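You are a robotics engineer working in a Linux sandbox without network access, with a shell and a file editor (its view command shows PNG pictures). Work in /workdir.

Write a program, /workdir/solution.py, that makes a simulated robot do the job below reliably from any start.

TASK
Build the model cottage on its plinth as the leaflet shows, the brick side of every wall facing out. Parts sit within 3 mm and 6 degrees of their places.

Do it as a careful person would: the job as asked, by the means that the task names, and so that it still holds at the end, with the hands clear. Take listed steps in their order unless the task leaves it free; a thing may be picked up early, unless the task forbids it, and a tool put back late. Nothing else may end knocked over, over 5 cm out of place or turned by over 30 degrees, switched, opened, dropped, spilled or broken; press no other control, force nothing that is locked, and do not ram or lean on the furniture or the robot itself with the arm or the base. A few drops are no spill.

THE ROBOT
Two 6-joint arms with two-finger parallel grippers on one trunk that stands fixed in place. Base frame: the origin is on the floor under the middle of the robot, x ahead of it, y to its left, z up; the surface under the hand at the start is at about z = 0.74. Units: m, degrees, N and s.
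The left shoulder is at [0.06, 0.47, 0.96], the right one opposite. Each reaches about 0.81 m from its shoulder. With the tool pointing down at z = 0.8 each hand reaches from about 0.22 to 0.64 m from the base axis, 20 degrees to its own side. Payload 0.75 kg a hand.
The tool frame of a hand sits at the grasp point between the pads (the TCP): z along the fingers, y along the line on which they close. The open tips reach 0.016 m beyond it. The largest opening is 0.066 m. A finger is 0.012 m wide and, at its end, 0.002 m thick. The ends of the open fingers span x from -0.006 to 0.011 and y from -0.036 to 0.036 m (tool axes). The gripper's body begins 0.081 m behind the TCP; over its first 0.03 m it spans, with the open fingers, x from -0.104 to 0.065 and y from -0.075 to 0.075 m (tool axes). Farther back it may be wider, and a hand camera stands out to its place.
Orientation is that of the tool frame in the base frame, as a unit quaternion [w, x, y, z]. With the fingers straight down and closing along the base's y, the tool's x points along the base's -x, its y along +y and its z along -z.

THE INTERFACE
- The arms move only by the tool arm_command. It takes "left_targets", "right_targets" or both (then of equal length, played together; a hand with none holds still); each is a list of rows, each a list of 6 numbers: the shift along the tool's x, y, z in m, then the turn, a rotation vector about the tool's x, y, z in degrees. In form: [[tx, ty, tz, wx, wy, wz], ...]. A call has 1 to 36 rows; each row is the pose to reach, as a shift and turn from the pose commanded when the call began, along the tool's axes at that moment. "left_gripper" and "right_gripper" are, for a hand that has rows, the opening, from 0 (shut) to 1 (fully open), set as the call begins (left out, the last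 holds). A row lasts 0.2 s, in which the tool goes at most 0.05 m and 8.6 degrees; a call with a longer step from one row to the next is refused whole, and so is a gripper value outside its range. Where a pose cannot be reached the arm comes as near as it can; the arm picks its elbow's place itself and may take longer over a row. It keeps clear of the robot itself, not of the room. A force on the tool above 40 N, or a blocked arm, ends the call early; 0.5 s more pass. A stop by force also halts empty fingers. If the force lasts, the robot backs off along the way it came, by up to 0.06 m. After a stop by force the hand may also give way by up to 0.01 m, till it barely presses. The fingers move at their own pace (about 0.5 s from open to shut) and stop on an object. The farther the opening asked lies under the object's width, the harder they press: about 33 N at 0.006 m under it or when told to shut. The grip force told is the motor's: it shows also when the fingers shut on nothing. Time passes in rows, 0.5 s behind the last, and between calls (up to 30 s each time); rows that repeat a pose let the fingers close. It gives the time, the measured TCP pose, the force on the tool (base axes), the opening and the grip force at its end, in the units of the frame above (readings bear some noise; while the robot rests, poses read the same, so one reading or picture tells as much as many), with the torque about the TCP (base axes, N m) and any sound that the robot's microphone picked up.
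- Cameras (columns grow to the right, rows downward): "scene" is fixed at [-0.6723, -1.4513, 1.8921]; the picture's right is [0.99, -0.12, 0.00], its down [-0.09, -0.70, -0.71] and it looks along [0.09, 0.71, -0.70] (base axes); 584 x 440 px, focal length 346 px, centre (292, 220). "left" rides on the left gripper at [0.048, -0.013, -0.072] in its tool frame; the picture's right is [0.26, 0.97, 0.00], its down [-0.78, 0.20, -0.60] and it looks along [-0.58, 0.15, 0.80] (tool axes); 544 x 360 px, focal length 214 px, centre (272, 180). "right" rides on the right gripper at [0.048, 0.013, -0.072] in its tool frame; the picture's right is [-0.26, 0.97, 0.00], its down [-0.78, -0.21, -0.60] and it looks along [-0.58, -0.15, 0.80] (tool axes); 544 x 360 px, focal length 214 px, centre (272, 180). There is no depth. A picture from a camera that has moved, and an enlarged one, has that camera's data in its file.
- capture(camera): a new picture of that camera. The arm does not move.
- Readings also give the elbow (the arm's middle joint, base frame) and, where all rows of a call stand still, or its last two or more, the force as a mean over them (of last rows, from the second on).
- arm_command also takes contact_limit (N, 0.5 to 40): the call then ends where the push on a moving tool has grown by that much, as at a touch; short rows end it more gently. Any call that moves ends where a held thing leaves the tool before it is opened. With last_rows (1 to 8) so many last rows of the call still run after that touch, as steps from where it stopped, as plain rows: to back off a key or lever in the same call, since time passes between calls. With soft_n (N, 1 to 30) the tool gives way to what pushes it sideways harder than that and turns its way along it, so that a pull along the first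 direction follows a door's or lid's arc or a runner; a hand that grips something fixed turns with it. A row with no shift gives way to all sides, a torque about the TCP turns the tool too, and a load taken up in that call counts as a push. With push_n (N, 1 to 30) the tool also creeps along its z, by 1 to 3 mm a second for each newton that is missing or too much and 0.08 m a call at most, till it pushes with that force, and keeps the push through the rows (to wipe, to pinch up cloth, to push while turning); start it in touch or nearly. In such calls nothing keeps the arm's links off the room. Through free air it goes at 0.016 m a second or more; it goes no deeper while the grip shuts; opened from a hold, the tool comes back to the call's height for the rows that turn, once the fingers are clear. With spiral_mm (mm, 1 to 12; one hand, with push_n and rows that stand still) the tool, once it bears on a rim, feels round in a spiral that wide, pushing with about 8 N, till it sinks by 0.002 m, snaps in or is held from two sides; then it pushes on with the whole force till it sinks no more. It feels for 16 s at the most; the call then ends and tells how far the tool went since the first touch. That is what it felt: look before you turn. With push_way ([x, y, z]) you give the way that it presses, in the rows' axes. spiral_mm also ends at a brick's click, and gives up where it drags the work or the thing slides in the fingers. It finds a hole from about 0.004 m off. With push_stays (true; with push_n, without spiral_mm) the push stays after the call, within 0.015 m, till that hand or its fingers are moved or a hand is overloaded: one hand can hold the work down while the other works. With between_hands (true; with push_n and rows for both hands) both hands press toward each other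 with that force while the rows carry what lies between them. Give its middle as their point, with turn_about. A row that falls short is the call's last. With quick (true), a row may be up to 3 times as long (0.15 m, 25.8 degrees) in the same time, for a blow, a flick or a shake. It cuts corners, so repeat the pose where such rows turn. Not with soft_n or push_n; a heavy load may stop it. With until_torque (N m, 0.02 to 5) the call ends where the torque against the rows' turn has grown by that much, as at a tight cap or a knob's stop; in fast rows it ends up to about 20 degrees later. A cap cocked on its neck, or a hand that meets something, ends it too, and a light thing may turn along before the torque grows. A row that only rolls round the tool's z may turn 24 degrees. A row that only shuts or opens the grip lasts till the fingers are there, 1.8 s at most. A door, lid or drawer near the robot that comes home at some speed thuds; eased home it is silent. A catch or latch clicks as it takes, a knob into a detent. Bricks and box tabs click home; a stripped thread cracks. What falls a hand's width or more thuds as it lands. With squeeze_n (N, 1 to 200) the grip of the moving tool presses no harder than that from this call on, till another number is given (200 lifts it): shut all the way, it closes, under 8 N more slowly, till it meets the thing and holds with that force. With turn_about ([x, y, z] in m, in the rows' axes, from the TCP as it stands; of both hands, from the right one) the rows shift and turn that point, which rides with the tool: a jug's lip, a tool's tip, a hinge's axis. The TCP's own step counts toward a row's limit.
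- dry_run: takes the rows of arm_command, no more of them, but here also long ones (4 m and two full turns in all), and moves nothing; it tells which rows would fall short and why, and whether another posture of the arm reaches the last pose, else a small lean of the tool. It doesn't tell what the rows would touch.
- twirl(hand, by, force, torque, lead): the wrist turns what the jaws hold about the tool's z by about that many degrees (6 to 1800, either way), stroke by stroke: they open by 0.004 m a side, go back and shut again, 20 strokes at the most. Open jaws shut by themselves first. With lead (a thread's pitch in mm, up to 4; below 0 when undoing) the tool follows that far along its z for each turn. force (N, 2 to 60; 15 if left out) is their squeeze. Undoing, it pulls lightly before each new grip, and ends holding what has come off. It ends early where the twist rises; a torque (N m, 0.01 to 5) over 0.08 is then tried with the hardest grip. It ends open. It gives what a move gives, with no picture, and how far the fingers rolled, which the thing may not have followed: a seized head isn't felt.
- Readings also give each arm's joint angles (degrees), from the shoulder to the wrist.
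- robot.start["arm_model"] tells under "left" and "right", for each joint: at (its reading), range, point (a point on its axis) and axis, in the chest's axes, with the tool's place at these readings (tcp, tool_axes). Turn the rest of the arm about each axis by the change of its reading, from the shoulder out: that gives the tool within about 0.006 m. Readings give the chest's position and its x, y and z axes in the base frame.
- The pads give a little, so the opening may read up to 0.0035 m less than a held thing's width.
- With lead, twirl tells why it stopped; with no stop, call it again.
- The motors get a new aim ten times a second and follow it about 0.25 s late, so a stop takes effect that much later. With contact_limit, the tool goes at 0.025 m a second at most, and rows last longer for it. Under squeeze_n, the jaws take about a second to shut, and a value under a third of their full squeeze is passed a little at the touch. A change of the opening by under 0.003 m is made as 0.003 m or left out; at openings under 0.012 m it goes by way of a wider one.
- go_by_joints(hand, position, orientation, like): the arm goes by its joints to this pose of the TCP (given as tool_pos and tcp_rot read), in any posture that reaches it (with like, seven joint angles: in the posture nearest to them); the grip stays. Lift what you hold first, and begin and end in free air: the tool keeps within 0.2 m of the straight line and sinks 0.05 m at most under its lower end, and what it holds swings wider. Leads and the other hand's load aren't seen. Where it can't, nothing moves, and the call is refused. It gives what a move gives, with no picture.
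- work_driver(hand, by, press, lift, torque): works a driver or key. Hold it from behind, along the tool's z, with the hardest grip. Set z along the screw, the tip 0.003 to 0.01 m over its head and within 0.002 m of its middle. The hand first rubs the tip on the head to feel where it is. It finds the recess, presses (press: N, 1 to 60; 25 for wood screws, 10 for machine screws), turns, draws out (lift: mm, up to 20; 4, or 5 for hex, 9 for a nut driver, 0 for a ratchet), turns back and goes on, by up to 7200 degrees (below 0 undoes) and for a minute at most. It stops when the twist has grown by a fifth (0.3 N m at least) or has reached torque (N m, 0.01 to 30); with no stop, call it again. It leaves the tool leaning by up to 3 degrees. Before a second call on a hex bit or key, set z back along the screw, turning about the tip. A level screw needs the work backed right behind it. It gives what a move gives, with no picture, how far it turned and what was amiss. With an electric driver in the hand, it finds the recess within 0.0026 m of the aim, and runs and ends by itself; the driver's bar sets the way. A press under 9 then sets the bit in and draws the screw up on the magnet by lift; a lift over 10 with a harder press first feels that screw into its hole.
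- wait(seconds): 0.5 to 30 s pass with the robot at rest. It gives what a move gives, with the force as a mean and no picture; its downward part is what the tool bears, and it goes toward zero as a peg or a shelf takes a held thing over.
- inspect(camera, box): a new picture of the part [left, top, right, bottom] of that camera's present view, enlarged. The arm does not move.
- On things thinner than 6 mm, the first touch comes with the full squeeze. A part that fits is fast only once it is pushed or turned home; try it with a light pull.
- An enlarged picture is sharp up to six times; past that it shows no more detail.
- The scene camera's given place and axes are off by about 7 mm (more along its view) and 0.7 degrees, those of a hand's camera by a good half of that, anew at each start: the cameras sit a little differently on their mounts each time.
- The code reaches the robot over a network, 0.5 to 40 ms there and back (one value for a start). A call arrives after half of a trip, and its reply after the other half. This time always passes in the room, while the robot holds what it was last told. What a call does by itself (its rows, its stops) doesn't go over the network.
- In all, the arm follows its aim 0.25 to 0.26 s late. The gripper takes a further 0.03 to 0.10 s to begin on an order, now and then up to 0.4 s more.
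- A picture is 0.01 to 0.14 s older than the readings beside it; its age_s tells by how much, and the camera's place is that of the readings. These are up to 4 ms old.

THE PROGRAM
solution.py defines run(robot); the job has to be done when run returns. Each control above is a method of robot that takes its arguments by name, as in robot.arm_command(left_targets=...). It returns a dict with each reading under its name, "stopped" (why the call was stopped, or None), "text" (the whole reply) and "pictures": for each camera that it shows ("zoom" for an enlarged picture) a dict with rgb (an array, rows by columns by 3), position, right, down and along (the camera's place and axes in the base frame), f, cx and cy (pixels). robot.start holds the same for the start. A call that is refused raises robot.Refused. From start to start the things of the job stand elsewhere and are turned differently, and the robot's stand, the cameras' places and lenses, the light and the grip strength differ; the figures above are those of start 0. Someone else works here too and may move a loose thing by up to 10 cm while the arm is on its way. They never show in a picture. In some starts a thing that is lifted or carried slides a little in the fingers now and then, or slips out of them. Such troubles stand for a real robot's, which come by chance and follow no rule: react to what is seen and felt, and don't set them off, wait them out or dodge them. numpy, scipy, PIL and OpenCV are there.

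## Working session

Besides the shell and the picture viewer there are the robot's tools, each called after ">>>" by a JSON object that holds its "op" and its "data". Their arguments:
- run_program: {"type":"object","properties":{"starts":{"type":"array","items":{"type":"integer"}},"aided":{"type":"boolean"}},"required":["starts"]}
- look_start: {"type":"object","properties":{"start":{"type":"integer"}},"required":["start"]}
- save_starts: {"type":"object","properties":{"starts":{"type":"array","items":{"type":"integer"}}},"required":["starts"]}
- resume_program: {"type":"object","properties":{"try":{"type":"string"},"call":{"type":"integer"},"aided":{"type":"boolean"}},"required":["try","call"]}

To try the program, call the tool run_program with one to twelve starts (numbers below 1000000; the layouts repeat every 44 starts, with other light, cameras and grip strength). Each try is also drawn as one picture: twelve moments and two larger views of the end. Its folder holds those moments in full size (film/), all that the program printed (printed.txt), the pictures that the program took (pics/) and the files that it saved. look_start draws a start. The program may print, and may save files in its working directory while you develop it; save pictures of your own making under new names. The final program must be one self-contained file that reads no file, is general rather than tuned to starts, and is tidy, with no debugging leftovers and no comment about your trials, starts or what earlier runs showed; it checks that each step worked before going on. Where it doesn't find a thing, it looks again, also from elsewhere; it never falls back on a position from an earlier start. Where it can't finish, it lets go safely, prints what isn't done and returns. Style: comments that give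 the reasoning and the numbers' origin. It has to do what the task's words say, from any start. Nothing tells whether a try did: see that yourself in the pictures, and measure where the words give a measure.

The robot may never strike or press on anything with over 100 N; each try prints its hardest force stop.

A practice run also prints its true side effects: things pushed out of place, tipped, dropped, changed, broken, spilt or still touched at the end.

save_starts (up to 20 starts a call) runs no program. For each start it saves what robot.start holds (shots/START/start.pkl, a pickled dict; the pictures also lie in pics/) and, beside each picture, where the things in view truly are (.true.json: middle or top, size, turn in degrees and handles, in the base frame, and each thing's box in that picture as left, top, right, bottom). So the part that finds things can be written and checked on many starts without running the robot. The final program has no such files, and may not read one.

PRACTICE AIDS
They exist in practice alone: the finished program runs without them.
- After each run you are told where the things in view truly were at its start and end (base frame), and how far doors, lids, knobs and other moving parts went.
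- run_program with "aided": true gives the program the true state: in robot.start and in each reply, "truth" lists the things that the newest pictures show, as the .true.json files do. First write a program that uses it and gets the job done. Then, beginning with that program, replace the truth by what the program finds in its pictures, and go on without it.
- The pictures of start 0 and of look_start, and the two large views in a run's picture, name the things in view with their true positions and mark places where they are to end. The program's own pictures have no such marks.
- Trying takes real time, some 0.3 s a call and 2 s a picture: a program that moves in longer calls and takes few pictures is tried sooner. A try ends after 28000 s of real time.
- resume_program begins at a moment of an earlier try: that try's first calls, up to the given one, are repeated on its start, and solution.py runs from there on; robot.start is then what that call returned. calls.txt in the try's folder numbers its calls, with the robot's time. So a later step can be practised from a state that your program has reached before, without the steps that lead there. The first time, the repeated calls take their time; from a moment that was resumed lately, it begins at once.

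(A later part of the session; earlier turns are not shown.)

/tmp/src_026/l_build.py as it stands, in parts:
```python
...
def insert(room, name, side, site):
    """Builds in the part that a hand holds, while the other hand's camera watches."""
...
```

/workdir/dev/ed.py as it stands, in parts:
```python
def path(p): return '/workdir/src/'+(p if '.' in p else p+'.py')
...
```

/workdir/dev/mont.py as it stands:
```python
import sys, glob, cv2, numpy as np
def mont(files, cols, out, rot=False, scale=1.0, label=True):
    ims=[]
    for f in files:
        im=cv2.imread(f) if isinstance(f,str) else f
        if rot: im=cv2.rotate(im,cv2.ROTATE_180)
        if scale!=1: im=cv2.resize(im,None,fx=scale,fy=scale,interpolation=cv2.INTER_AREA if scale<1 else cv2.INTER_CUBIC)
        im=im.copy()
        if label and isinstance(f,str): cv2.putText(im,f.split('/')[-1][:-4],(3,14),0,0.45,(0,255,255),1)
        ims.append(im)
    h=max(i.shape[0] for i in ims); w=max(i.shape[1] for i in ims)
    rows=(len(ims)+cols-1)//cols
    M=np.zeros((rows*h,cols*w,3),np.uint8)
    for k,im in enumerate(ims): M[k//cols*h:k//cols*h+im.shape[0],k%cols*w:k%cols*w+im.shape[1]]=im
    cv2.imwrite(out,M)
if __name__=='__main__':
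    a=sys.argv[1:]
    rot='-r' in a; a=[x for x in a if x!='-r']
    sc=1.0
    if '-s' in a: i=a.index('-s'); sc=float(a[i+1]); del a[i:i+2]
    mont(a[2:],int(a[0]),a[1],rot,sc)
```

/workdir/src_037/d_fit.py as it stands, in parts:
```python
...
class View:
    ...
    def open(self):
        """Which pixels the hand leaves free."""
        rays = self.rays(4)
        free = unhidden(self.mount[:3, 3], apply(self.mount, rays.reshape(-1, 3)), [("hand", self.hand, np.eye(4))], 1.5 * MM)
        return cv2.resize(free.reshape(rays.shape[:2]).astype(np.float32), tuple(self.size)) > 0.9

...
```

View /tmp/m.png

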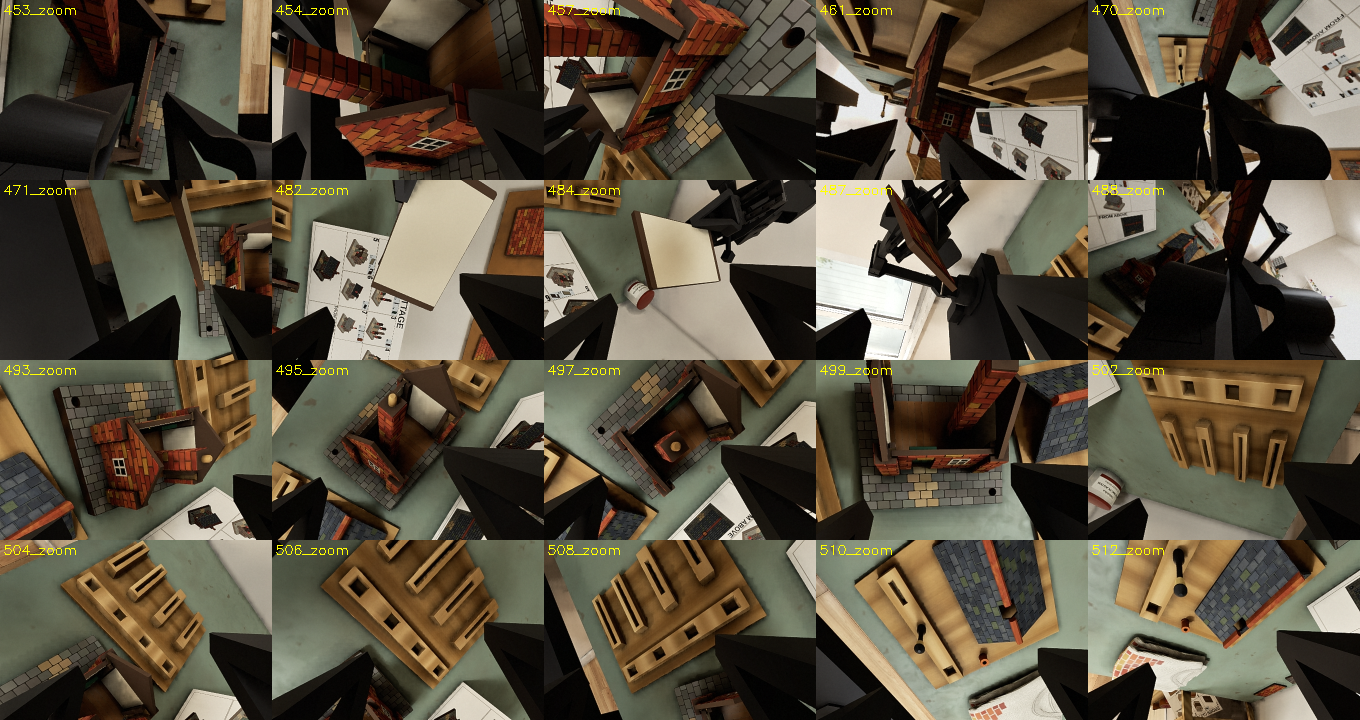

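```bash
cd /workdir; cat > dev/pp.py <<'E'
import glob,sys
sys.path.insert(0,'/workdir/dev')
from mont import mont
def pics(run,a,b):
    L=[l.split() for l in open(f'/workdir/runs/{run}/calls.txt') if l[0].isdigit()]
    I=[int(l[0]) for l in L if l[3] in('inspect','capture')]
    F=sorted(glob.glob(f'/workdir/runs/{run}/pics/*.png'),key=lambda f:int(f.split('/')[-1].split('_')[0]))[3:]
    print([i for i in I if a<=i<=b])
    return [f for i,f in zip(I,F) if a<=i<=b]
E
python - <<'E'
import sys; sys.path.insert(0,'/workdir/dev')
from pp import *
mont(pics('037_start240',386,418)[:10]+pics('037_start255',536,575)[:15],5,'/tmp/m.png',scale=0.5)
E
```

```text
[387, 392, 393, 399, 400, 404, 407, 409, 412, 414, 417]
[536, 539, 547, 548, 553, 554, 557, 558, 562, 565, 568, 571, 574]
```

View /tmp/m.png

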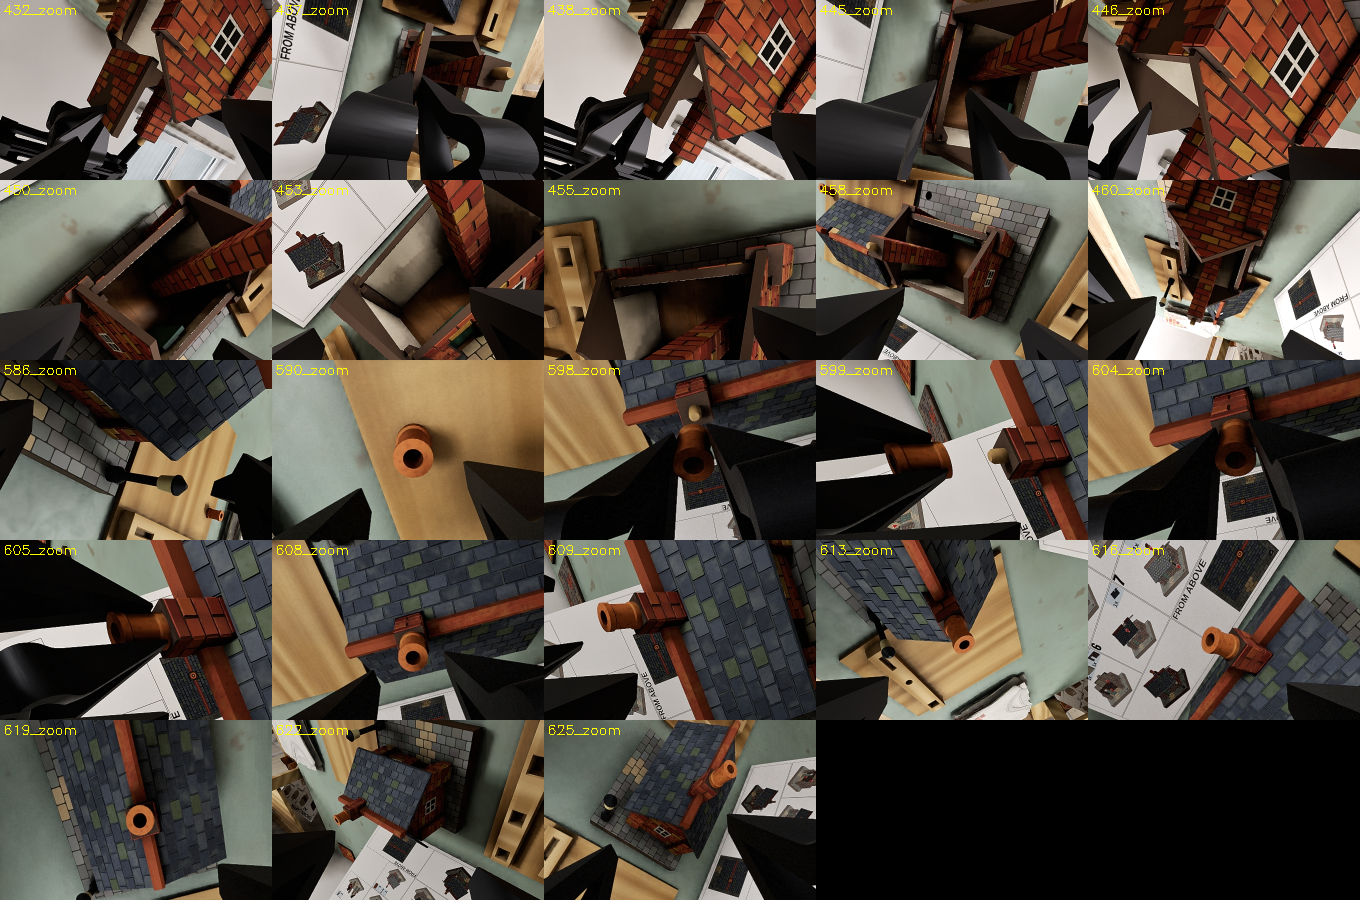

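```bash
cd /workdir; cat src/i_plan.py
```

```text
from h_room import *  # DEV

# ----------------------------------------------------------------------------
# Choosing grasps. An arm reaches the far parts only with its hand tilted, and some not
# in any grasp that it could also build them in with; these change hands in the air.
# ----------------------------------------------------------------------------
PAD = np.array([2, 0, 10]) * MM     # where the pads hold a thing: 6 mm short of the tips (tool axes)
BACK = pose((0, 0, -0.05))          # from a grasp to where the fingers are clear of the thing
ROOMY, TIGHT = 18 * MM, 9 * MM      # how much wider than a thing the fingers open
BARELY = 12                         # the cost of what can only just be done; an easy move costs under 1
HOVER = 18 * MM                     # a part waits so high over its hole, and is lifted so far out of one


class Part:
    """A kind of part. width: between the pads; entry: how far it slides into its place; turns: how
    many ways round it fits; contacts: where the pads may hold it, with the cost of each place."""

    def __init__(self, kind, width, entry, turns, closings, contacts, step=15):
        self.shape, self.width, self.entry = SHAPES[kind], width * MM, entry * MM
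        self.turns = pose(R=about(2, np.arange(turns) * 2 * np.pi / turns))
        self.closings, self.contacts, self.step = closings, contacts, step

    def grasps(self):
        """Poses of the tool in the part's axes, every `step` degrees round each contact, and their costs."""
        rows = np.array(list(itertools.product(range(len(self.contacts)), self.closings, np.arange(0, 360, self.step))))
        contact = np.array(self.contacts, float)[rows[:, 0].astype(int)]
        R = about(2, rows[:, 1] * DEG) @ about(1, rows[:, 2] * DEG)
        G = pose(contact[:, :3] * MM - R @ PAD, R)
        body = solids_of([(None, self.shape, np.eye(4))])

        def gaps(opening, tools):
            return clearance(solids_of([(None, hand_shape(side, opening_of(opening)), tools) for side in SIDES]), body, 0.01)

        fits = (gaps(self.width + 4 * MM, G) > 0) & (gaps(self.width + ROOMY, G) > 4 * MM) & (gaps(0, G @ BACK) > 8 * MM)
        return G[fits], contact[fits, 3]


SQUARE, FLAT, ROUND = (0, 90, 180, 270), (0, 180), range(0, 360, 30)
WALL_CONTACTS = [(x, 0, 63, abs(x) / 100) for x in range(-48, 49, 6)] + [(x, 0, 14, 0.5) for x in (-46, 22, 46)]
PARTS = {
    "pier": Part("pier", 23.3, 15, 1, SQUARE, [(0, 0, z, cost) for z, cost in ((65, 0.6), (61, 0), (48, 0.1), (30, 0.3), (10, 0.5))], 9),
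    "doorway wall": Part("doorway wall", 6.5, 72, 1, FLAT, WALL_CONTACTS, 7.5),
    "weathered wall": Part("weathered wall", 6.5, 72, 1, FLAT, WALL_CONTACTS, 7.5),
    "gable": Part("gable", 6.5, 72, 1, FLAT, [(0, 0, 104, 0), (-18, 0, 90, 0.1), (18, 0, 90, 0.1), (-34, 0, 78, 0.3),
                                              (34, 0, 78, 0.3), (-24, 0, 14, 0.5), (24, 0, 14, 0.5)]),
    "door": Part("door", 5.3, 10, 1, FLAT, [(0, 0, 47, 0), (0, 0, 2, 1)], 7.5),
    "stack": Part("stack", 21.5, 16, 4, SQUARE, [(0, 0, z, cost) for z, cost in ((141, 0), (115, 0), (80, 0.2), (30, 0.5))]),
    "lamp post": Part("lamp post", 14.5, 15, 12, ROUND, [(0, 0, 66, 0), (0, 0, 6, 1)]),
    "pot": Part("pot", 17.5, 10, 12, ROUND, [(0, 0, 13, 0)]),
    "roof": Part("roof", 10, 42, 1, FLAT, [(x, 0, 67.5, abs(x) / 40) for x in (-8, -25, -45, -70, 70)])}


def kind_of(name):
    return name if name in SHAPES else next(kind for kind in SHAPES if kind in name)


def part_of(name):
    return PARTS[kind_of(name)]


def posture_costs(room, side, tools, others, width, load=None):
    """The cost of taking an arm through each row of tool poses; infinite where it cannot. What can only
    just be done is a last resort; it also keeps a plan alive when a closer look changes things a little."""
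    Q = inverse(side, tools)
    able = allowed(Q, 2.5 * DEG).all(1)
    Q, costs = Q[able], np.full(len(tools), np.inf)
    if len(Q):
        gaps = room.gaps(side, Q.reshape(-1, 6), others, width, load, cap=0.012).reshape(len(Q), -1).min(1)
        barely = (gaps < 1.5 * MM) | ~allowed(Q).all(1)
        costs[able] = np.where(gaps > 0, 2 * strain(Q).max(1) + 3 * (1 - gaps / 0.012) ** 3 + BARELY * barely, np.inf)
    return costs


def approach_costs(room, side, tools, others, width):
    """The costs of bringing the open fingers to tool poses, or away from them, and the openings."""
    way = tools[:, None] @ pose(BACK[:3, 3] * np.array([0, 0.3, 0.65, 1])[:, None])
    costs = np.array([posture_costs(room, side, way, others, width + extra) + penalty
                      for extra, penalty in ((ROOMY, 0), (TIGHT, 0.6))])
    for distance, angle in (apart(tool, tools) for blocked, tool in room.blocked if blocked == side):
        costs += BARELY * ((distance < 0.02) & (angle < 20 * DEG))
    return costs.min(0), width + np.where(costs.argmin(0), TIGHT, ROOMY)


def rise_costs(room, side, tools, others, width, heights):
    """The costs of taking the closed hand straight up or down between two heights over tool poses."""
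    way = np.stack([shifted(tools, EZ * z) for z in np.linspace(*heights, 4)], 1)
    return posture_costs(room, side, way, others, width)


def lift_height(room, name):
    """Enough to draw a part out of its place on the plinth, out of its rack, or from behind a rail."""
    entry = part_of(name).entry
    return (entry if room.bases.get(name) == "plinth" else min(entry, 22 * MM)) + HOVER


def pick_costs(room, name):
    """For each arm and grasp. A part that another one lies on had better wait."""
    part, others, lift = part_of(name), room.bodies((), [name]), lift_height(room, name)
    tools = room.places[name] @ part.grasps[0]
    loose = [body for body in others if body[0] in NAMES and body[0] not in room.bases]
    rising = solids_of([(name, part.shape, shifted(room.places[name], np.outer([0.012, 0.025], EZ)))])
    covered = bool(loose) and clearance(rising, solids_of(loose), 0.01).min() <= 0
    return np.array([4 * covered + part.grasps[1] + approach_costs(room, side, tools, others, part.width)[0] +
                     0.5 * rise_costs(room, side, tools, others, part.width, (0, lift)) for side in SIDES])


def place_costs(room, name, target, side, grasps):
    """For each grasp: the cost of building a part in, the best way round for the part, and how far
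    short of its seat it is let go. Between the gables a tilted hand may have no room to see a
    wall all the way down; well into its grooves, that slides home by itself."""
    part, others = part_of(name), room.bodies((), [name])
    tools = ((target @ part.turns)[:, None] @ grasps).reshape(-1, 4, 4)
    shorts = np.array([0, 8, 16, 24, 32, 40, 48] if part.entry > 0.05 else [0]) * MM
    costs = []
    for short in shorts:
        # Pushing along the fingers keeps a part from turning in them; nor is it turned round without need.
        cost = 1.5 * (1 + tools[:, 2, 2]) + (short > 0) + short / 0.015 + 0.4 * (np.arange(len(tools)) >= len(grasps))
        cost += 0.5 * rise_costs(room, side, tools, others, part.width, (short, part.entry + HOVER))
        able = np.isfinite(cost)
        cost[able] += approach_costs(room, side, shifted(tools[able], EZ * short), others, part.width)[0]
        costs.append(cost)
        if cost.min() < 1.5 and len(grasps) > 1:
            break
    costs = np.reshape(costs, (-1, len(grasps)))
    short, turn = np.divmod(costs.argmin(0), len(part.turns))
    return costs.min(0), part.turns[turn], shorts[short]


@functools.lru_cache(maxsize=None)
def meeting_postures(side):
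    """Easy postures that put a hand between the shoulders, well over the kit."""
    n = 30000
    Q = inverse(side, pose(RANDOM.uniform((0.28, -0.08, 1.0), (0.44, 0.08, 1.16), (n, 3)),
                           Rotation.from_quat(RANDOM.normal(size=(n, 4))).as_matrix()))
    Q = Q[allowed(Q)]
    return Q[np.argsort(strain(Q))[:3000]]


def meeting(room, name, giver, grasp, take):
    """The giver's posture for handing a thing over, or None."""
    part, taker, others = part_of(name), OTHER[giver], room.bodies((), [name])
    Q = meeting_postures(giver)
    tools = {giver: forward(giver, Q)}
    tools[taker] = tools[giver] @ inv(grasp) @ take
    costs = np.zeros(len(Q))
    for side in SIDES:
        for T in (tools[side], tools[side] @ BACK):
            P = inverse(side, T)
            costs += np.where(allowed(P), strain(P) + 0.1 * (P[:, 3] ** 2), np.inf)
    for i in np.argsort(costs)[:min(8, np.isfinite(costs).sum())]:
        postures = {side: inverse(side, np.array([tools[side][i], tools[side][i] @ BACK])) for side in SIDES}
        forearm = {side: room.links(side, postures[side][0], part.width)[1:] for side in SIDES}
        if all(room.gaps(side, postures[side], others + forearm[OTHER[side]], part.width + ROOMY,
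                         (part.shape, inv(grasp)) if side == giver else None, cap=0.03).min() >= 0.03 for side in SIDES):
            return Q[i]
    return None


HANDOVER_COST = 5


def handover_costs(giver, grasps, takes, width, besides, limit):
    """The cost for each grasp of the giver and each of the taker, with what the pair costs
    `besides`; infinite where the open hands come within 7 mm. The pairs are tried in the order
    of their promise, as long as they may beat `limit`, a function of the costs so far."""
    mine, theirs = (hand_shape(side, opening_of(width + TIGHT + 3 * MM)) for side in (giver, OTHER[giver]))
    between = inv(grasps)[:, None] @ takes
    facing, pads = between[..., 2, 2], np.linalg.norm(between[..., :3, :3] @ PAD + between[..., :3, 3] - PAD, axis=2)
    least = np.where((facing < 0.55) & (pads > 0.02), besides + HANDOVER_COST + 0.5 * (facing + 0.4) ** 2, np.inf)
    costs, order = np.full(least.shape, np.inf), cheapest(least, 30000)
    for first in range(0, len(order), 1000):
        pairs = tuple(order[first:first + 1000].T)
        if least[pairs][0] >= limit(costs):
            break
        gaps = clearance(solids_of([(None, theirs, between[pairs])]), solids_of([(None, mine, np.eye(4))]), 0.02)
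        costs[pairs] = np.where(gaps > 7 * MM, least[pairs] + 4 * (1 - gaps / 0.02) ** 2, np.inf)
    return costs


def cheapest(costs, count):
    """The indices of the least of some costs, without the infinite ones."""
    order = np.argsort(costs, axis=None)[:min(count, np.isfinite(costs).sum())]
    return order if costs.ndim == 1 else np.transpose(np.unravel_index(order, costs.shape))


def handover_series(room, name, starts, ends, limit):
    """The cheapest series [(side, grasp)] with up to three changes of hands that costs less than
    `limit`, or None. starts: side -> (grasps, costs); ends: side -> costs of the part's grasps."""
    part, found, limit = part_of(name), None, min(limit, 50.0)
    grasps = part.grasps[0]
    between = grasps[np.isclose(np.sin(4 * np.arccos(np.clip(grasps[:, 2, 2], -1, 1))), 0)]     # every 45 degrees
    # A front: the hand that has the part, its possible grasps, their costs and the series that lead there.
    fronts = [(side, G, costs, [[(side, grasp)] for grasp in G]) for side, (G, costs) in starts.items()]
    for _ in range(3):
        for giver, G, costs, series in fronts:
            taker = OTHER[giver]
            total = handover_costs(giver, G, grasps, part.width, costs[:, None] + ends[taker],
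                                   lambda c: min(limit, np.partition(c, 9, axis=None)[9]))
            for i, k in cheapest(total, 30):
                whole = series[i] + [(taker, grasps[k])]
                if total[i, k] < limit and all(meeting(room, name, side, grasp, take) is not None
                                               for (side, grasp), (_, take) in zip(whole, whole[1:])):
                    limit, found = total[i, k], whole
        bound, onward = limit - HANDOVER_COST - min(end.min() for end in ends.values()), []
        for giver, G, costs, series in fronts:
            total = handover_costs(giver, G, between, part.width, costs[:, None], lambda c: bound)
            onward.append((OTHER[giver], between, total.min(0),
                           [series[i] + [(OTHER[giver], grasp)] for i, grasp in zip(total.argmin(0), between)]))
        fronts = onward
    return found


def plan(room, names, sites):
    """Which of some like parts goes to the first of their sites, and by what series of grasps; or None.
    After troubles the costs are blurred, so that another way gets its turn."""
    grasps = part_of(names[0]).grasps[0]

    def blurred(costs):
        return costs + RANDOM.exponential(0.5 * room.setbacks, costs.shape)

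    ends = [blurred(np.array([place_costs(room, names[0], room.places["plinth"] @ site, side, grasps)[0] for side in SIDES]))
            for site in sites]
    for side, (name, grasp) in room.held.items():
        direct = place_costs(room, name, room.places["plinth"] @ sites[0], side, inv(grasp)[None])[0][0]
        series = handover_series(room, name, {side: (inv(grasp)[None], np.zeros(1))}, dict(zip(SIDES, ends[0])), direct)
        return (name, series or [(side, inv(grasp))]) if series or np.isfinite(direct) else None
    picks = [blurred(pick_costs(room, name)) for name in names]
    # Each site should get a part that needs no change of hands, and the first one a part that can be had now.
    guess = np.array([[min((pick + end).min(), pick.min() + end.min() + HANDOVER_COST + 2, 100 if k == 0 else 30)
                       for k, end in enumerate(ends)] for pick in picks])
    orders = sorted(itertools.permutations(range(len(names))), key=lambda order: guess[order, range(len(order))].sum())
    for i in dict.fromkeys(order[0] for order in orders):
        direct = picks[i] + ends[0]
        series = handover_series(room, names[i], {side: (grasps, costs) for side, costs in zip(SIDES, picks[i])},
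                                 dict(zip(SIDES, ends[0])), direct.min())
        series = series or [(SIDES[arm], grasps[k]) for arm, k in cheapest(direct, 1)]
        if series:
            return names[i], series
    return None
```

```bash
cd /workdir; cat src/j_look.py dev/devlog.py
```

```text
from i_plan import *  # DEV
from g_plinth import *  # DEV
from devlog import *  # DEV

# ----------------------------------------------------------------------------
# Measuring known things with the hands' cameras
# ----------------------------------------------------------------------------
BASES = ("plinth", "wall board", "roof board")
BASE_SLACK = spread((0.05, 0.05, 0.4), (1.5, 1.5, 0.2))     # they slide a little when pressed on
LOOSE_SLACK = spread(2, 2)                                  # of a thing about to be measured
GRIP_SLACK = spread((1.2, 2.5, 1.5), (2.5, 0.8, 2.5))       # tool axes: the pads fix only what they close on
LEAD = 0.06             # in support, that a part needs over its lookalikes; by chance they come out up to 0.03 ahead


def rest_slack(room, name):
    """How far a thing that has been measured and left alone may be from where it is taken to be.
    Built parts stand flat in their holes, but nothing holds the roof along its ridge, and it may tilt the stack."""
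    if name in BASES:
        return BASE_SLACK
    if name == "roof":
        return spread(1, (2.5, 0.7, 0.7))
    pushed = name == "stack" and "roof" in room.built
    return spread((0.4, 0.4, 1.5), (0.6, 0.6, 0.3)) if name in room.built and not pushed else spread(1, 0.7)


def put(room, name, T, base=None):
    room.shapes[name], room.places[name] = SHAPES[kind_of(name)], T
    room.lost.pop(name, None)
    room.bases.pop(name, None)
    if base:
        room.bases[name] = base


def take_away(room, name):
    for known in (room.places, room.bases, room.built, room.doubtful):
        known.pop(name, None)


def lose(room, name):
    room.lost[name] = room.places[name]
    take_away(room, name)


def middle_of(room, name):
    return apply(room.pose_of(name), room.shapes[name].middle)


def neighbours(room, point, without=(), reach=0.1, count=3):
    """The parts at rest that are nearest to a point and the boards under them, as landmarks."""
    away = {name: np.linalg.norm(middle_of(room, name) - point) for name in room.places
            if name in NAMES and name not in without}
    near = [name for name in sorted(away, key=away.get)[:count] if away[name] < reach]
    return near + sorted({room.bases[name] for name in [*near, *without] if name in room.bases})


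def measure(room, views, name, slack, landmarks=(), guess=None):
    """Fits a thing, the hands and some landmarks round it to pictures. A held thing's slack is about the pads."""
    bodies = real(room.bodies(SIDES if any(view.frame in SIDES for view in views) else ()))
    poses, priors, holder = {n: T for n, _, T in bodies}, {}, room.holder(name)
    poses[name] = poses[name] if guess is None else guess
    for other in [*landmarks, name]:
        base = room.bases.get(other)
        priors[other] = Prior(inv(poses.get(base, np.eye(4))) @ poses[other], slack if other == name else rest_slack(room, other), base)
    if holder:
        priors[holder] = Prior(forward(holder, room.arms[holder].q), HAND_SLACK)
        priors[name] = Prior(pose(PAD), slack, holder, inv(poses[name]) @ poses[holder] @ pose(PAD))
    for view in views:
        priors[view.frame] = Prior(view.tool, view.slack)
        poses.setdefault(view.frame, view.tool)
    return Fit(views, poses, priors, {n: shape for n, shape, _ in bodies}, [name, *landmarks]).hunt()


def move_base(room, base, T):
    """Takes a base to lie flat at a pose, and what rests on it to have gone with it."""
    before = room.places[base]
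    room.places[base] = upright(T[0, 3], T[1, 3], before[2, 3], yaw_of(T))
    for name in [name for name in room.bases if room.bases[name] == base]:
        room.places[name] = room.places[base] @ inv(before) @ room.places[name]


def adopt(room, fit, name):
    """Takes over what a fit found for a thing, the hands and the bases. Built parts count as
    being in their places, lest errors add up."""
    for base in set(BASES) & set(fit.priors):
        move_base(room, base, fit.poses[base])
    for side in set(SIDES) & set(fit.priors):
        room.arms[side].bias = fit.poses[side] @ inv(forward(side, room.arms[side].q))
    if room.holder(name):
        room.held[room.holder(name)] = name, inv(fit.poses[room.holder(name)]) @ fit.poses[name]
    elif name not in BASES and name not in room.built:
        room.places[name] = fit.poses[name]


def surround(room, name, by=0.015):
    """The corners of a box round a thing."""
    shape = room.shapes[name]
    return apply(room.pose_of(name), shape.bounds.corners + by * np.sign(shape.bounds.corners - shape.middle))


def recognise(room, views, name, slack, landmarks, guesses=(None,)):
    """The fit of a thing that is about where it is expected, or at one of some guesses; or None.
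    Its `rivals` are the poses of the unlike fits that it does not clearly beat."""
    def rating(fit):
        support, count = fit.support(name)
        return support * count / (count + 10)

    for factor in (1, 3):
        fits = [measure(room, views, name, slack * factor, landmarks, guess) for guess in guesses]
        # What was believed of the way round came from other views, and counts a little.
        fit = max(fits, key=lambda f: rating(f) - LEAD / 2 * (apart(f.poses[name], room.pose_of(name))[1] > 45 * DEG))
        fit.rivals = [f.poses[name] for f in fits if rating(f) > rating(fit) - LEAD
                      and np.greater(apart(f.poses[name], fit.poses[name]), (4 * MM, 45 * DEG)).any()]
        support, count = fit.support(name)
        note_fit(room, fit, name)  # DEV
        if support > SEEN and count >= 12:
            return fit
    return None


def look(room, sides, name, slack, landmarks=()):
    """Measures a thing with the cameras as they stand; tells whether it was where it is expected."""
    fit = recognise(room, [room.arms[side].picture(surround(room, name)) for side in sides], name, slack, landmarks)
    if fit:
        adopt(room, fit, name)
    return fit is not None


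def skin(room, name, near=None, count=40):
    """Some points just off a thing's faces, all over it or on its third nearest to a point, and their normals."""
    T, patches = room.pose_of(name), room.shapes[name].patches
    if near is not None:
        patches = patches[np.argsort(np.linalg.norm(apply(T, patches[:, :3]) - near, axis=1))[:len(patches) // 3]]
    patches = patches[RANDOM.permutation(len(patches))[:count]]
    return apply(T, patches[:, :3] + 2 * MM * patches[:, 3:6]), patches[:, 3:6] @ T[:3, :3].T


def watch(room, side, groups, others, taken):
    """Brings a camera to where it sees the most of each group (points, normals, weight), and
    from another side than the cameras `taken`."""
    points, normals = (np.concatenate([group[k] for group in groups]) for k in (0, 1))
    middle = groups[0][0].mean(0)
    Q, cameras, free = room.viewpoints(side, points, (0.19, 0.33), others, (8, 60), margin=0.025)
    sight = cameras[:, None, :3, 3] - points
    shown = free * np.sqrt(np.maximum((unit(sight) * normals).sum(2), 0)) / np.linalg.norm(sight, axis=2)
    score = -0.3 * strain(Q) - 0.05 * np.linalg.norm((Q - room.arms[side].q) * EFFORT, axis=1)
    for part, (_, _, weight) in zip(np.split(shown, np.cumsum([len(g[0]) for g in groups]), 1), groups):
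        score += weight * np.log(part.mean(1) + 0.02)
    for eye in taken:
        score += 0.7 * np.log(np.linalg.norm(cross(unit(cameras[:, :3, 3] - middle), unit(eye - middle)), axis=1) + 0.05)
    if not any(room.visit(side, q) for q in Q[np.argsort(-score)[:8]]):
        raise Trouble(f"no place for the {side} hand to watch from")


def top_of(room, name, T):
    return apply(T, EZ * room.shapes[name].corners[:, 2].max())


def observe(room, side, name, slack, guides, point, way=(), move=True, guesses=(None,), limit=0.6 * MM):
    """Measures a part against what it is to meet: the tops of its guides, or else the plinth at a point. The
    hand that handles it looks, and the other one from the side. That one keeps out of the `way` (bodies), and
    goes on to further places while the views disagree or leave a doubt over `limit`. Returns the fit or None."""
    own, watcher = room.arms[side], room.arms[OTHER[side]]
    anchors = {guide: top_of(room, guide, room.places[guide]) for guide in guides} or {"plinth": point}
    near = neighbours(room, point, [name, *guides], 0.12, 3 - len(guides) // 2)
    eyes = [(own.tool @ own.mount)[:3, 3]]
    focus = anchors
    if name == "roof":      # it hides what is near, and its place along the ridge shows only from the side
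        near, focus, eyes = room.built, {"plinth": None}, eyes + [apply(room.pose_of(name), EX)] * 2
    landmarks = list(dict.fromkeys(["plinth", *guides] + [n for n in near if n in room.built and n != name]))
    groups = [(*skin(room, name), 1.0)] + [(*skin(room, n, p, 40 // len(focus)), 0.7 / len(focus)) for n, p in focus.items()]
    scope = np.concatenate([surround(room, name)] + [points for points, _, _ in groups[1:]])
    groups += [(*skin(room, n, count=25), 0.6 / len(landmarks)) for n in landmarks]
    views, best = [], None
    for _ in range(3):
        if move or views:
            views[1:] = [view.kept() for view in views[1:]]
            watch(room, watcher.side, groups, room.bodies([side]) + list(way), [(view.tool @ view.mount)[:3, 3] for view in views] or eyes)
        views = (views or [own.picture(scope)]) + [watcher.picture(scope)]
        fit = recognise(room, views, name, slack, landmarks, guesses)
        if fit:
            best, doubt = fit, max(fit.doubt(name, *anchor) for anchor in anchors.items())
            note("   doubt", round(doubt / MM, 2), "rivals", len(fit.rivals))  # DEV
            if doubt < limit and fit.weakest(name) > (SEEN + SURE) / 2 and not fit.rivals:
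                break
            guesses = [fit.poses[name], *fit.rivals] if len(guesses) > 1 else guesses
    if best:
        adopt(room, best, name)
    return best
"""development logging"""
import os, time, pickle, numpy as np, cv2
np.set_printoptions(precision=2,suppress=True,linewidth=200,legacy='1.25')
TRUTH={}; COUNT=[0]; T0=time.time()
def note(*a):
    with open('log.txt','a') as f: print(f'[{time.time()-T0:4.0f} {time.process_time():4.0f}]',*a,file=f)
def note_fit(room,fit,name):
    from util import draw, change_to, spread
    COUNT[0]+=1; k=COUNT[0]
    note(f'  fit{k}',name,[(str(v.frame)[0],round(fit.support(name,v.frame)[0],2),fit.support(name,v.frame)[1]) for v in fit.views],
         {n[:7]:round(fit.support(n)[0],2) for n in fit.traced if n!=name},'moved',change_to(room.pose_of(name),fit.poses[name])/spread(1,1))
    if name=='roof' and 'slate roof' in TRUTH and 'cottage plinth' in TRUTH and 'plinth' in fit.poses:
        P=fit.poses['plinth']; c=fit.poses['roof'][:3,:3]@room.shapes['roof'].middle+fit.poses['roof'][:3,3]
        note('    roof error', ((c-P[:3,3]+[0,0,.013])-(np.array(TRUTH['slate roof']['centre'])-TRUTH['cottage plinth']['centre']))@P[:3,:3]*1e3)
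    os.makedirs('fits',exist_ok=True)
    cv2.imwrite(f'fits/{k:03d}.jpg',np.hstack([draw(fit,v,gain=1.3) if v.rgb.shape[:2]==(360,544) else cv2.resize(draw(fit,v,gain=1.3),(544,360)) for v in fit.views]))
def note_move(arm,path,touching,stopped):
    from util import change_to, spread
    from e_kinematics import forward
    with open('moves.txt','a') as f:
        print(f'[{time.time()-T0:4.0f}]',arm.side[0],len(path),'T' if touching else '-',change_to(forward(arm.side,path[-1]),forward(arm.side,arm.q))/spread(1,1),arm.force,round(arm.width*1000,1),stopped or '',file=f)
class Counted:
    """counts the calls, for checkpoints"""
    def __init__(s,robot,n=0): s.__dict__.update(robot=robot,n=n)
    def __getattr__(s,k):
        v=getattr(s.robot,k)
        if k in('start','Refused'): return v
        def call(**kw):
            s.n+=1; r=v(**kw)
            TRUTH.update({t['name']:t for t in (r.get('truth') or [])} if not isinstance(r.get('truth'),dict) else {t['name']:t for t in r['truth']['things']})
            if r.get('stopped') or 'heard' in r['text'] or 'ound' in r['text']: note('REPLY',s.n,[l for l in r['text'].split('\n') if not l.startswith(('left','right','chest','t:'))])
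            return r
        return call
def checkpoint(room,label):
    if not isinstance(room.robot,Counted): return
    if time.process_time()>1300: raise SystemExit('too long')
    if os.path.exists('/workdir/dev/stop.txt') and open('/workdir/dev/stop.txt').read().strip() in label: raise SystemExit('stop')
    os.makedirs('cp',exist_ok=True); note('checkpoint',room.robot.n,label)
    d={k:v for k,v in room.__dict__.items() if k not in('robot','arms','shapes')}
    pickle.dump((d,{s:{k:v for k,v in a.__dict__.items() if k!='robot'} for s,a in room.arms.items()},list(room.shapes)),open(f'cp/{room.robot.n}.pkl','wb'))
def restore(robot,path,G):
    d,arms,names=pickle.load(open(path,'rb')); room=G['Room'].__new__(G['Room']); room.doubtful={}; room.unsure=set(); room.blocked=[]; room.first_plinth=d['places'].get('plinth'); room.__dict__.update(d); room.robot=robot; room.arms={}
    for n,T in room.places.items():
        U,_,V=np.linalg.svd(T[:3,:3]); T[:3,:3]=U@V
    for s,a in arms.items():
        room.arms[s]=arm=G['Arm'].__new__(G['Arm']); arm.__dict__.update(a); arm.robot=robot
    room.shapes={n:G['SURROUNDINGS'] if n=='surroundings' else G['OUTSKIRTS'] if n=='outskirts' else G['SHAPES'][G['kind_of'](n)] for n in names if n!='unknown'}
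    return room
def note_views(fit):
    from util import draw
    from mont import mont
    if time.process_time()>1400: raise SystemExit('too long')
    COUNT[0]+=1; os.makedirs('fits',exist_ok=True); note('  views',COUNT[0])
    mont([draw(fit,v,gain=1.2) for v in fit.views],3,f'fits/{COUNT[0]:03d}.jpg')
def dev_start(robot,G):
    if not robot.start.get('t'): return G['Room'](Counted(robot))
    path=open('/workdir/dev/resume.txt').read().strip()
    return restore(Counted(robot,int(path.split('/')[-1][:-4])),path,G)
```

```bash
cd /workdir; cat src/j_search.py
```

```text
from j_look import *  # DEV

# ----------------------------------------------------------------------------
# Searching for a part that may lie anywhere and anyhow
# ----------------------------------------------------------------------------
# log(red / green), log(green / blue) and log(brightness) of MATERIALS, less those of the table in
# the same picture: medians over close pictures in many lights. They scatter the more, the stronger they are.
PALETTE = np.array([(0, 0, 0), (0.36, 0.36, -0.45), (0.09, -0.03, -0.22), (0.40, 0.31, -0.32), (0.79, 0.31, -0.9),
                    (0.34, 0.11, -1.1), (0.30, 0.38, -0.36), (0.30, 0.24, -0.58), (0.03, -0.15, -0.6),
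                    (0.63, 0.33, -0.45), (-0.33, 0.24, -1.25), (0.15, 0.03, -1.9)])
PALETTE_SPREAD = np.c_[0.035 + 0.16 * np.abs(PALETTE[:, :2]) + 0.05 * (PALETTE[:, 2:] < -1.5), np.full(len(PALETTE), 0.55)]
BLOCK = 2       # pixels are judged in blocks of 2 x 2


def colours_of(view):
    log = cv2.resize(view.log, tuple(view.size // BLOCK), interpolation=cv2.INTER_AREA)
    return log.reshape(-1, 3) @ np.array([[1, 0, 1 / 3], [-1, 1, 1 / 3], [0, -1, 1 / 3]])


def table_colour(views):
    """The table fills much of a wide picture, and is the least red thing in it."""
    colours = [colours_of(view)[view.open[::BLOCK, ::BLOCK].ravel()] for view in views]
    return np.median([np.median(c[c[:, 0] < np.percentile(c[:, 0], 35)], 0) for c in colours], 0)


class Evidence:
    """How much better each material explains each pixel of a view than what is known to be there."""

    def __init__(self, room, view, table):
        self.view, self.camera = view, view.tool @ view.mount
        self.rays, self.size = view.rays(BLOCK).reshape(-1, 3) @ self.camera[:3, :3].T, view.size // BLOCK
        self.free = view.open[::BLOCK, ::BLOCK].ravel()
        self.depth = (TABLE - self.camera[2, 3]) / np.minimum(self.rays[:, 2], -0.1)
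        # The table's near edge lies 0.2 m before the middle of the boards; anything may show beyond it.
        self.known = np.zeros((len(self.rays), len(MATERIALS)), np.float32)
        self.known[self.camera[0, 3] + self.rays[:, 0] * self.depth < room.places["outskirts"][0, 3] - 0.18] = 1
        self.known[:, 0] = 1
        off = (((colours_of(view) - table)[:, None] - PALETTE) / PALETTE_SPREAD) ** 2
        self.likely = (1 + off.sum(2) / 4) ** -3.5 / PALETTE_SPREAD.prod(1)      # Student's t
        self.add(real(room.bodies(())))

    def add(self, bodies):
        for _, shape, T in bodies:
            eye = apply(inv(T), self.camera[:3, 3])
            points = eye + self.rays * self.depth[:, None] @ T[:3, :3]
            near = np.flatnonzero(shape.bounds.entry(eye, points, 0) < 1)
            share = np.min([solid.entry(eye, points[near], 0) for solid in shape.solids], 0)
            self.depth[near] *= share
            self.known[near[share < 1]] = shape.shows
        # The borders of known things are unsure by a block, and deep shade may be anywhere.
        known = cv2.dilate(self.known.reshape(*self.size[::-1], -1), np.ones((3, 3), np.uint8)).reshape(self.known.shape)
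        known[:, -1] = np.maximum(known[:, -1], 0.3)
        ground = (known * self.likely).max(1, keepdims=True)
        self.odds = np.clip(np.log((self.likely + 1) / (ground + 1)), -3, 3)

    def read(self, points):
        """The blocks that points lie in, and whether these are in sight."""
        pixels, depth = self.view.project(self.camera, points)
        at = ((pixels + 0.5) / BLOCK).astype(int)
        index = np.clip(at[..., 1] * self.size[0] + at[..., 0], 0, len(self.depth) - 1)
        return index, self.view.inside(pixels, 0) & (depth < self.depth[index] + 4 * MM) & self.free[index]

    def score(self, patches, T):
        """For each pose of a part: the odds summed over what would be seen of it (square centimetres)."""
        turn = np.swapaxes(T[:, :3, :3], 1, 2)
        points = patches[:, :3] @ turn + T[:, None, :3, 3]
        facing = ((patches[:, 3:6] @ turn) * unit(self.camera[:3, 3] - T[:, None, :3, 3])).sum(2)
        index, seen = self.read(points)
        return (self.odds[index, patches[:, 7].astype(int)] * seen * np.maximum(facing, 0)) @ patches[:, 6] * 1e4


def lookalikes(shape):
    """The turns about its middle that leave a part's bulk as it is; the first is none."""
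    size = np.ptp(shape.corners, axis=0)
    turns = [R for R in Rotation.create_group("O").as_matrix().round() if np.allclose(np.abs(R @ size), size, rtol=0.15)]
    turns.sort(key=lambda R: -np.trace(R))
    return pose(shape.middle - np.array(turns) @ shape.middle, turns)


def twins_of(room, name, T):
    """A part's pose, and those that it may have been mistaken for. Only its grooves tell which way round a pier is."""
    twins = lookalikes(room.shapes[name])
    if len(part_of(name).turns) > 1:
        twins = twins[[0, twins[:, 2, 2].argmin()]]
    return T @ (pose(R=QUARTERS) if "pier" in name else twins if name in room.unsure else twins[:1])


def colour_score(evidence, shape, T):
    patches = shape.patches[:100].copy()
    patches[:, 6] *= shape.patches[:, 6].sum() / patches[:, 6].sum()
    return sum(e.score(patches, T) for e in evidence)


def climb(evidence, shape, T, steps, flips=0.3):
    """Improves each of some poses by trial and error, a share of the trials being lookalikes;
    none sinks into the table."""
    centre, twins = pose(shape.middle), lookalikes(shape)
    for step in steps:
        tries = T[:, None] @ twins[RANDOM.integers(len(twins), size=(len(T), 12)) * (RANDOM.random((len(T), 12)) < flips)]
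        change = RANDOM.normal(size=(len(T), 12, 6)) * spread(20, 7) * step * RANDOM.random((len(T), 12, 1))
        tries = np.concatenate([T[:, None], nudged(tries @ centre, change) @ inv(centre)], 1)
        lowest = (tries[..., 2, :3] @ shape.corners.T).min(-1) + tries[..., 2, 3]
        tries[..., 2, 3] += np.maximum(TABLE - lowest, 0)
        scores = colour_score(evidence, shape, tries.reshape(-1, 4, 4)).reshape(len(T), -1)
        T = tries[np.arange(len(T)), scores.argmax(1)]
    return T, scores.max(1)


def unlike(shape, T, scores, gap, count):
    """The best of some poses that put a part's middle or its bulk farther than `gap` from those of any better one."""
    R = T[:, :3, :3]
    bulk = R * np.ptp(shape.corners, axis=0) / 2 @ np.swapaxes(R, 1, 2)
    marks, distance, chosen = np.c_[R @ shape.middle + T[:, :3, 3], bulk.reshape(-1, 9)], np.full(len(T), np.inf), []
    while len(chosen) < count and distance.max() > gap:
        chosen.append(np.where(distance > gap, scores, -np.inf).argmax())
        distance = np.minimum(distance, np.linalg.norm(marks - marks[chosen[-1]], axis=1))
    return T[chosen]


def buried(room, shape, T):
    """For each pose, whether a part would lie too far within other things. Shaded wood looks like brick, so
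    such poses can score well. A wall in its rack has 28 % of its faces in the slot."""
    points = shape.patches[:40, :3] @ np.swapaxes(T[:, :3, :3], 1, 2) + T[:, None, :3, 3]
    inside = np.zeros(points.shape[:2], bool)
    for solid, P in solids_of(real(room.bodies(()))):
        near = np.linalg.norm(T[:, :3, 3] - apply(P, solid.middle), axis=1) < solid.radius + 2 * shape.bounds.radius
        inside[near] |= solid.outside(apply(inv(P), points[near])) < 0
    return inside.mean(1) > 0.45


def proposals(room, evidence, shape, area):
    """Poses in an area where the colours speak for a part, best first."""
    spots, odds = grid(*area, TABLE + np.arange(0.005, 0.12, 0.008), 0.007), 0
    for e in evidence:
        index, seen = e.read(spots)
        odds = odds + e.odds[:, shape.shows > 0].max(1)[index] * seen
    spots = spots[np.argsort(-odds)[RANDOM.integers(700, size=6000)]]
    T = pose(spots, Rotation.from_quat(RANDOM.normal(size=(6000, 4))).as_matrix()) @ pose(-shape.middle)
    scores = colour_score(evidence, shape, T)
    for gap, count, steps in ((0.012, 200, (1.5, 1.5, 1, 1)), (0.01, 50, (1, 1, 0.7, 0.7, 0.5, 0.5)),
                              (0.008, 10, np.geomspace(0.6, 0.15, 15))):
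        T, scores = climb(evidence, shape, unlike(shape, T, scores - 1e3 * buried(room, shape, T), gap, count), steps)
    return unlike(shape, T, scores - 1e3 * buried(room, shape, T), 0.008, 4)


def tour(room, side, postures):
    """Takes an arm to each of some postures that it can get to, the nearest first."""
    postures = list(postures)
    while postures:
        if room.visit(side, postures.pop(int(np.argmin(np.abs(postures - room.arms[side].q).max(1))))):
            yield room.arms[side]


def gather(room, points, count, scope=None, taken=()):
    """Pictures of `scope` from so many places that, with the views `taken`, see each of some points from unlike sides."""
    free = [side for side in SIDES if side not in room.held]
    options = [room.viewpoints(side, points, (0.22, 0.5), room.bodies(()), (25, 90), margin=0.025) for side in free]
    sides = np.repeat(free, [len(Q) for Q, _, _ in options])
    Q, cameras, seen = (np.concatenate(each) for each in zip(*options))
    sights = cameras[:, None, :3, 3] - points
    worth = seen / np.linalg.norm(sights, axis=2) * np.exp(-0.2 * strain(Q))[:, None]
    sights, novelty, times, chosen = unit(sights), np.ones(seen.shape), np.zeros(len(points)), []
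    for view in taken:
        novelty = np.minimum(novelty, np.linalg.norm(sights - unit((view.tool @ view.mount)[:3, 3] - points), axis=2) / (45 * DEG))
    for _ in range(min(count, len(Q))):
        k = (worth * novelty / (1 + times)).sum(1).argmax()
        novelty = np.where(seen[k], np.minimum(novelty, np.linalg.norm(sights - sights[k], axis=2) / (45 * DEG)), novelty)
        times, chosen = times + seen[k], chosen + [k]
    views = []
    for side in SIDES:
        if side in sides[chosen]:
            room.visit(OTHER[side], HOME[OTHER[side]])
            views += [arm.picture(points if scope is None else scope).kept()
                      for arm in tour(room, side, Q[chosen][sides[chosen] == side])]
    if not views:
        raise Trouble("no place to look from")
    return views


def align(room, views, point):
    """Corrects the poses that pictures were taken from by the known things in them."""
    near = [name for name in neighbours(room, point, (), 0.25, 5) if name not in BASES]
    fit = measure(room, views, "plinth", BASE_SLACK, [name for name in BASES[1:] if name in room.places] + near)
    adopt(room, fit, "plinth")
    for view in views:
        view.tool, view.slack = fit.poses[view.frame], HAND_SLACK / 3
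    return views


def likeliest(room, views, evidence, name, guesses):
    """Of some poses that differ in which way round a part is, the one that its edges and colours
    speak for the most, and its lead over the next; None if its edges are not there at all."""
    shape, found = SHAPES[kind_of(name)], []
    guesses, scores = climb(evidence, shape, guesses, np.geomspace(0.5, 0.15, 8), flips=0)
    for T in guesses[np.argsort(-scores)[:4]]:
        trial = room.imagined()
        put(trial, name, T)
        fit = measure(trial, views, name, spread(3, 2.5))
        support, colour = fit.support(name)[0], colour_score(evidence, shape, fit.poses[name][None])[0]
        found.append((support + 0.2 * colour / max(scores.max(), 1e-9), colour, fit))
        if len(found) == 1 and support < 0.8 * SEEN:
            break
    found.sort(key=lambda f: -f[0])
    rating, colour, fit = found[0]
    support, count = fit.support(name)
    note("  likeliest", name, fit.poses[name][:3, 3], count, [f"{f[2].support(name)[0]:.2f}/{f[1]:.0f}" for f in found])  # DEV
    note_views(fit)  # DEV
    if support > SEEN and count >= 30 and colour > 0 and not buried(room, shape, fit.poses[name][None])[0]:
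        return fit.poses[name], rating - max([f[0] for f in found[1:]], default=0)
    return None, 0


def confirm(room, name, T, turns, table):
    """Takes close pictures of a find from three sides, and from more while they leave open which
    way round it is; the part's pose, or None."""
    views, trial = [], room.imagined()
    for _ in range(2):
        put(trial, name, T)
        views += gather(trial, skin(trial, name, count=60)[0], 3, surround(trial, name, 0.025), views)
        T, lead = likeliest(room, views, [Evidence(room, view, table) for view in views], name, T @ turns)
        if T is None or lead > 2 * LEAD or len(part_of(name).turns) > 1:
            break
    return T


def search(room, names, middle, reach, hints):
    """Looks for some like parts within `reach` of a spot on the table, first upright at the poses
    `hints`. Tells whether all have been found."""
    shape, views = SHAPES[kind_of(names[0])], []
    area, twins = middle[:2, None] + [-reach, reach], lookalikes(shape)

    def missing():
        return [name for name in names if name not in room.places]

    def identify(guess, turns):
        name = missing()[0]
        T = likeliest(room, views, evidence, name, guess @ turns)[0]
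        T = None if T is None else confirm(room, name, T, turns, table)
        if T is not None:
            put(room, name, T)
            if turns is twins:
                room.unsure.add(name)
            for each in evidence:
                each.add([(name, shape, T)])
        return T is not None

    def unlike_any(T, spots):
        return all(np.linalg.norm(apply(T, shape.middle) - spot) > 0.012 for spot in spots)

    for count in (6, 4):
        points = grid(*area, TABLE + 0.03, reach / 5.5)
        views += align(room, gather(room, points, count, taken=views), points.mean(0))
        table, misses = table_colour(views), []
        evidence = [Evidence(room, view, table) for view in views]
        for T in hints:
            if (missing() and unlike_any(T, [middle_of(room, name) for name in NAMES if name in room.places])
                    and colour_score(evidence, shape, T @ twins).max() > 0):
                identify(T, twins[twins[:, 2, 2] > 0.9])
        while missing() and len(misses) < 3:
            fresh = [T for T in proposals(room, evidence, shape, area) if unlike_any(T, misses)]
            if not fresh:
                break
            if not identify(fresh[0], twins):
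                misses.append(apply(fresh[0], shape.middle))
        if not missing():
            return True
    return False
```

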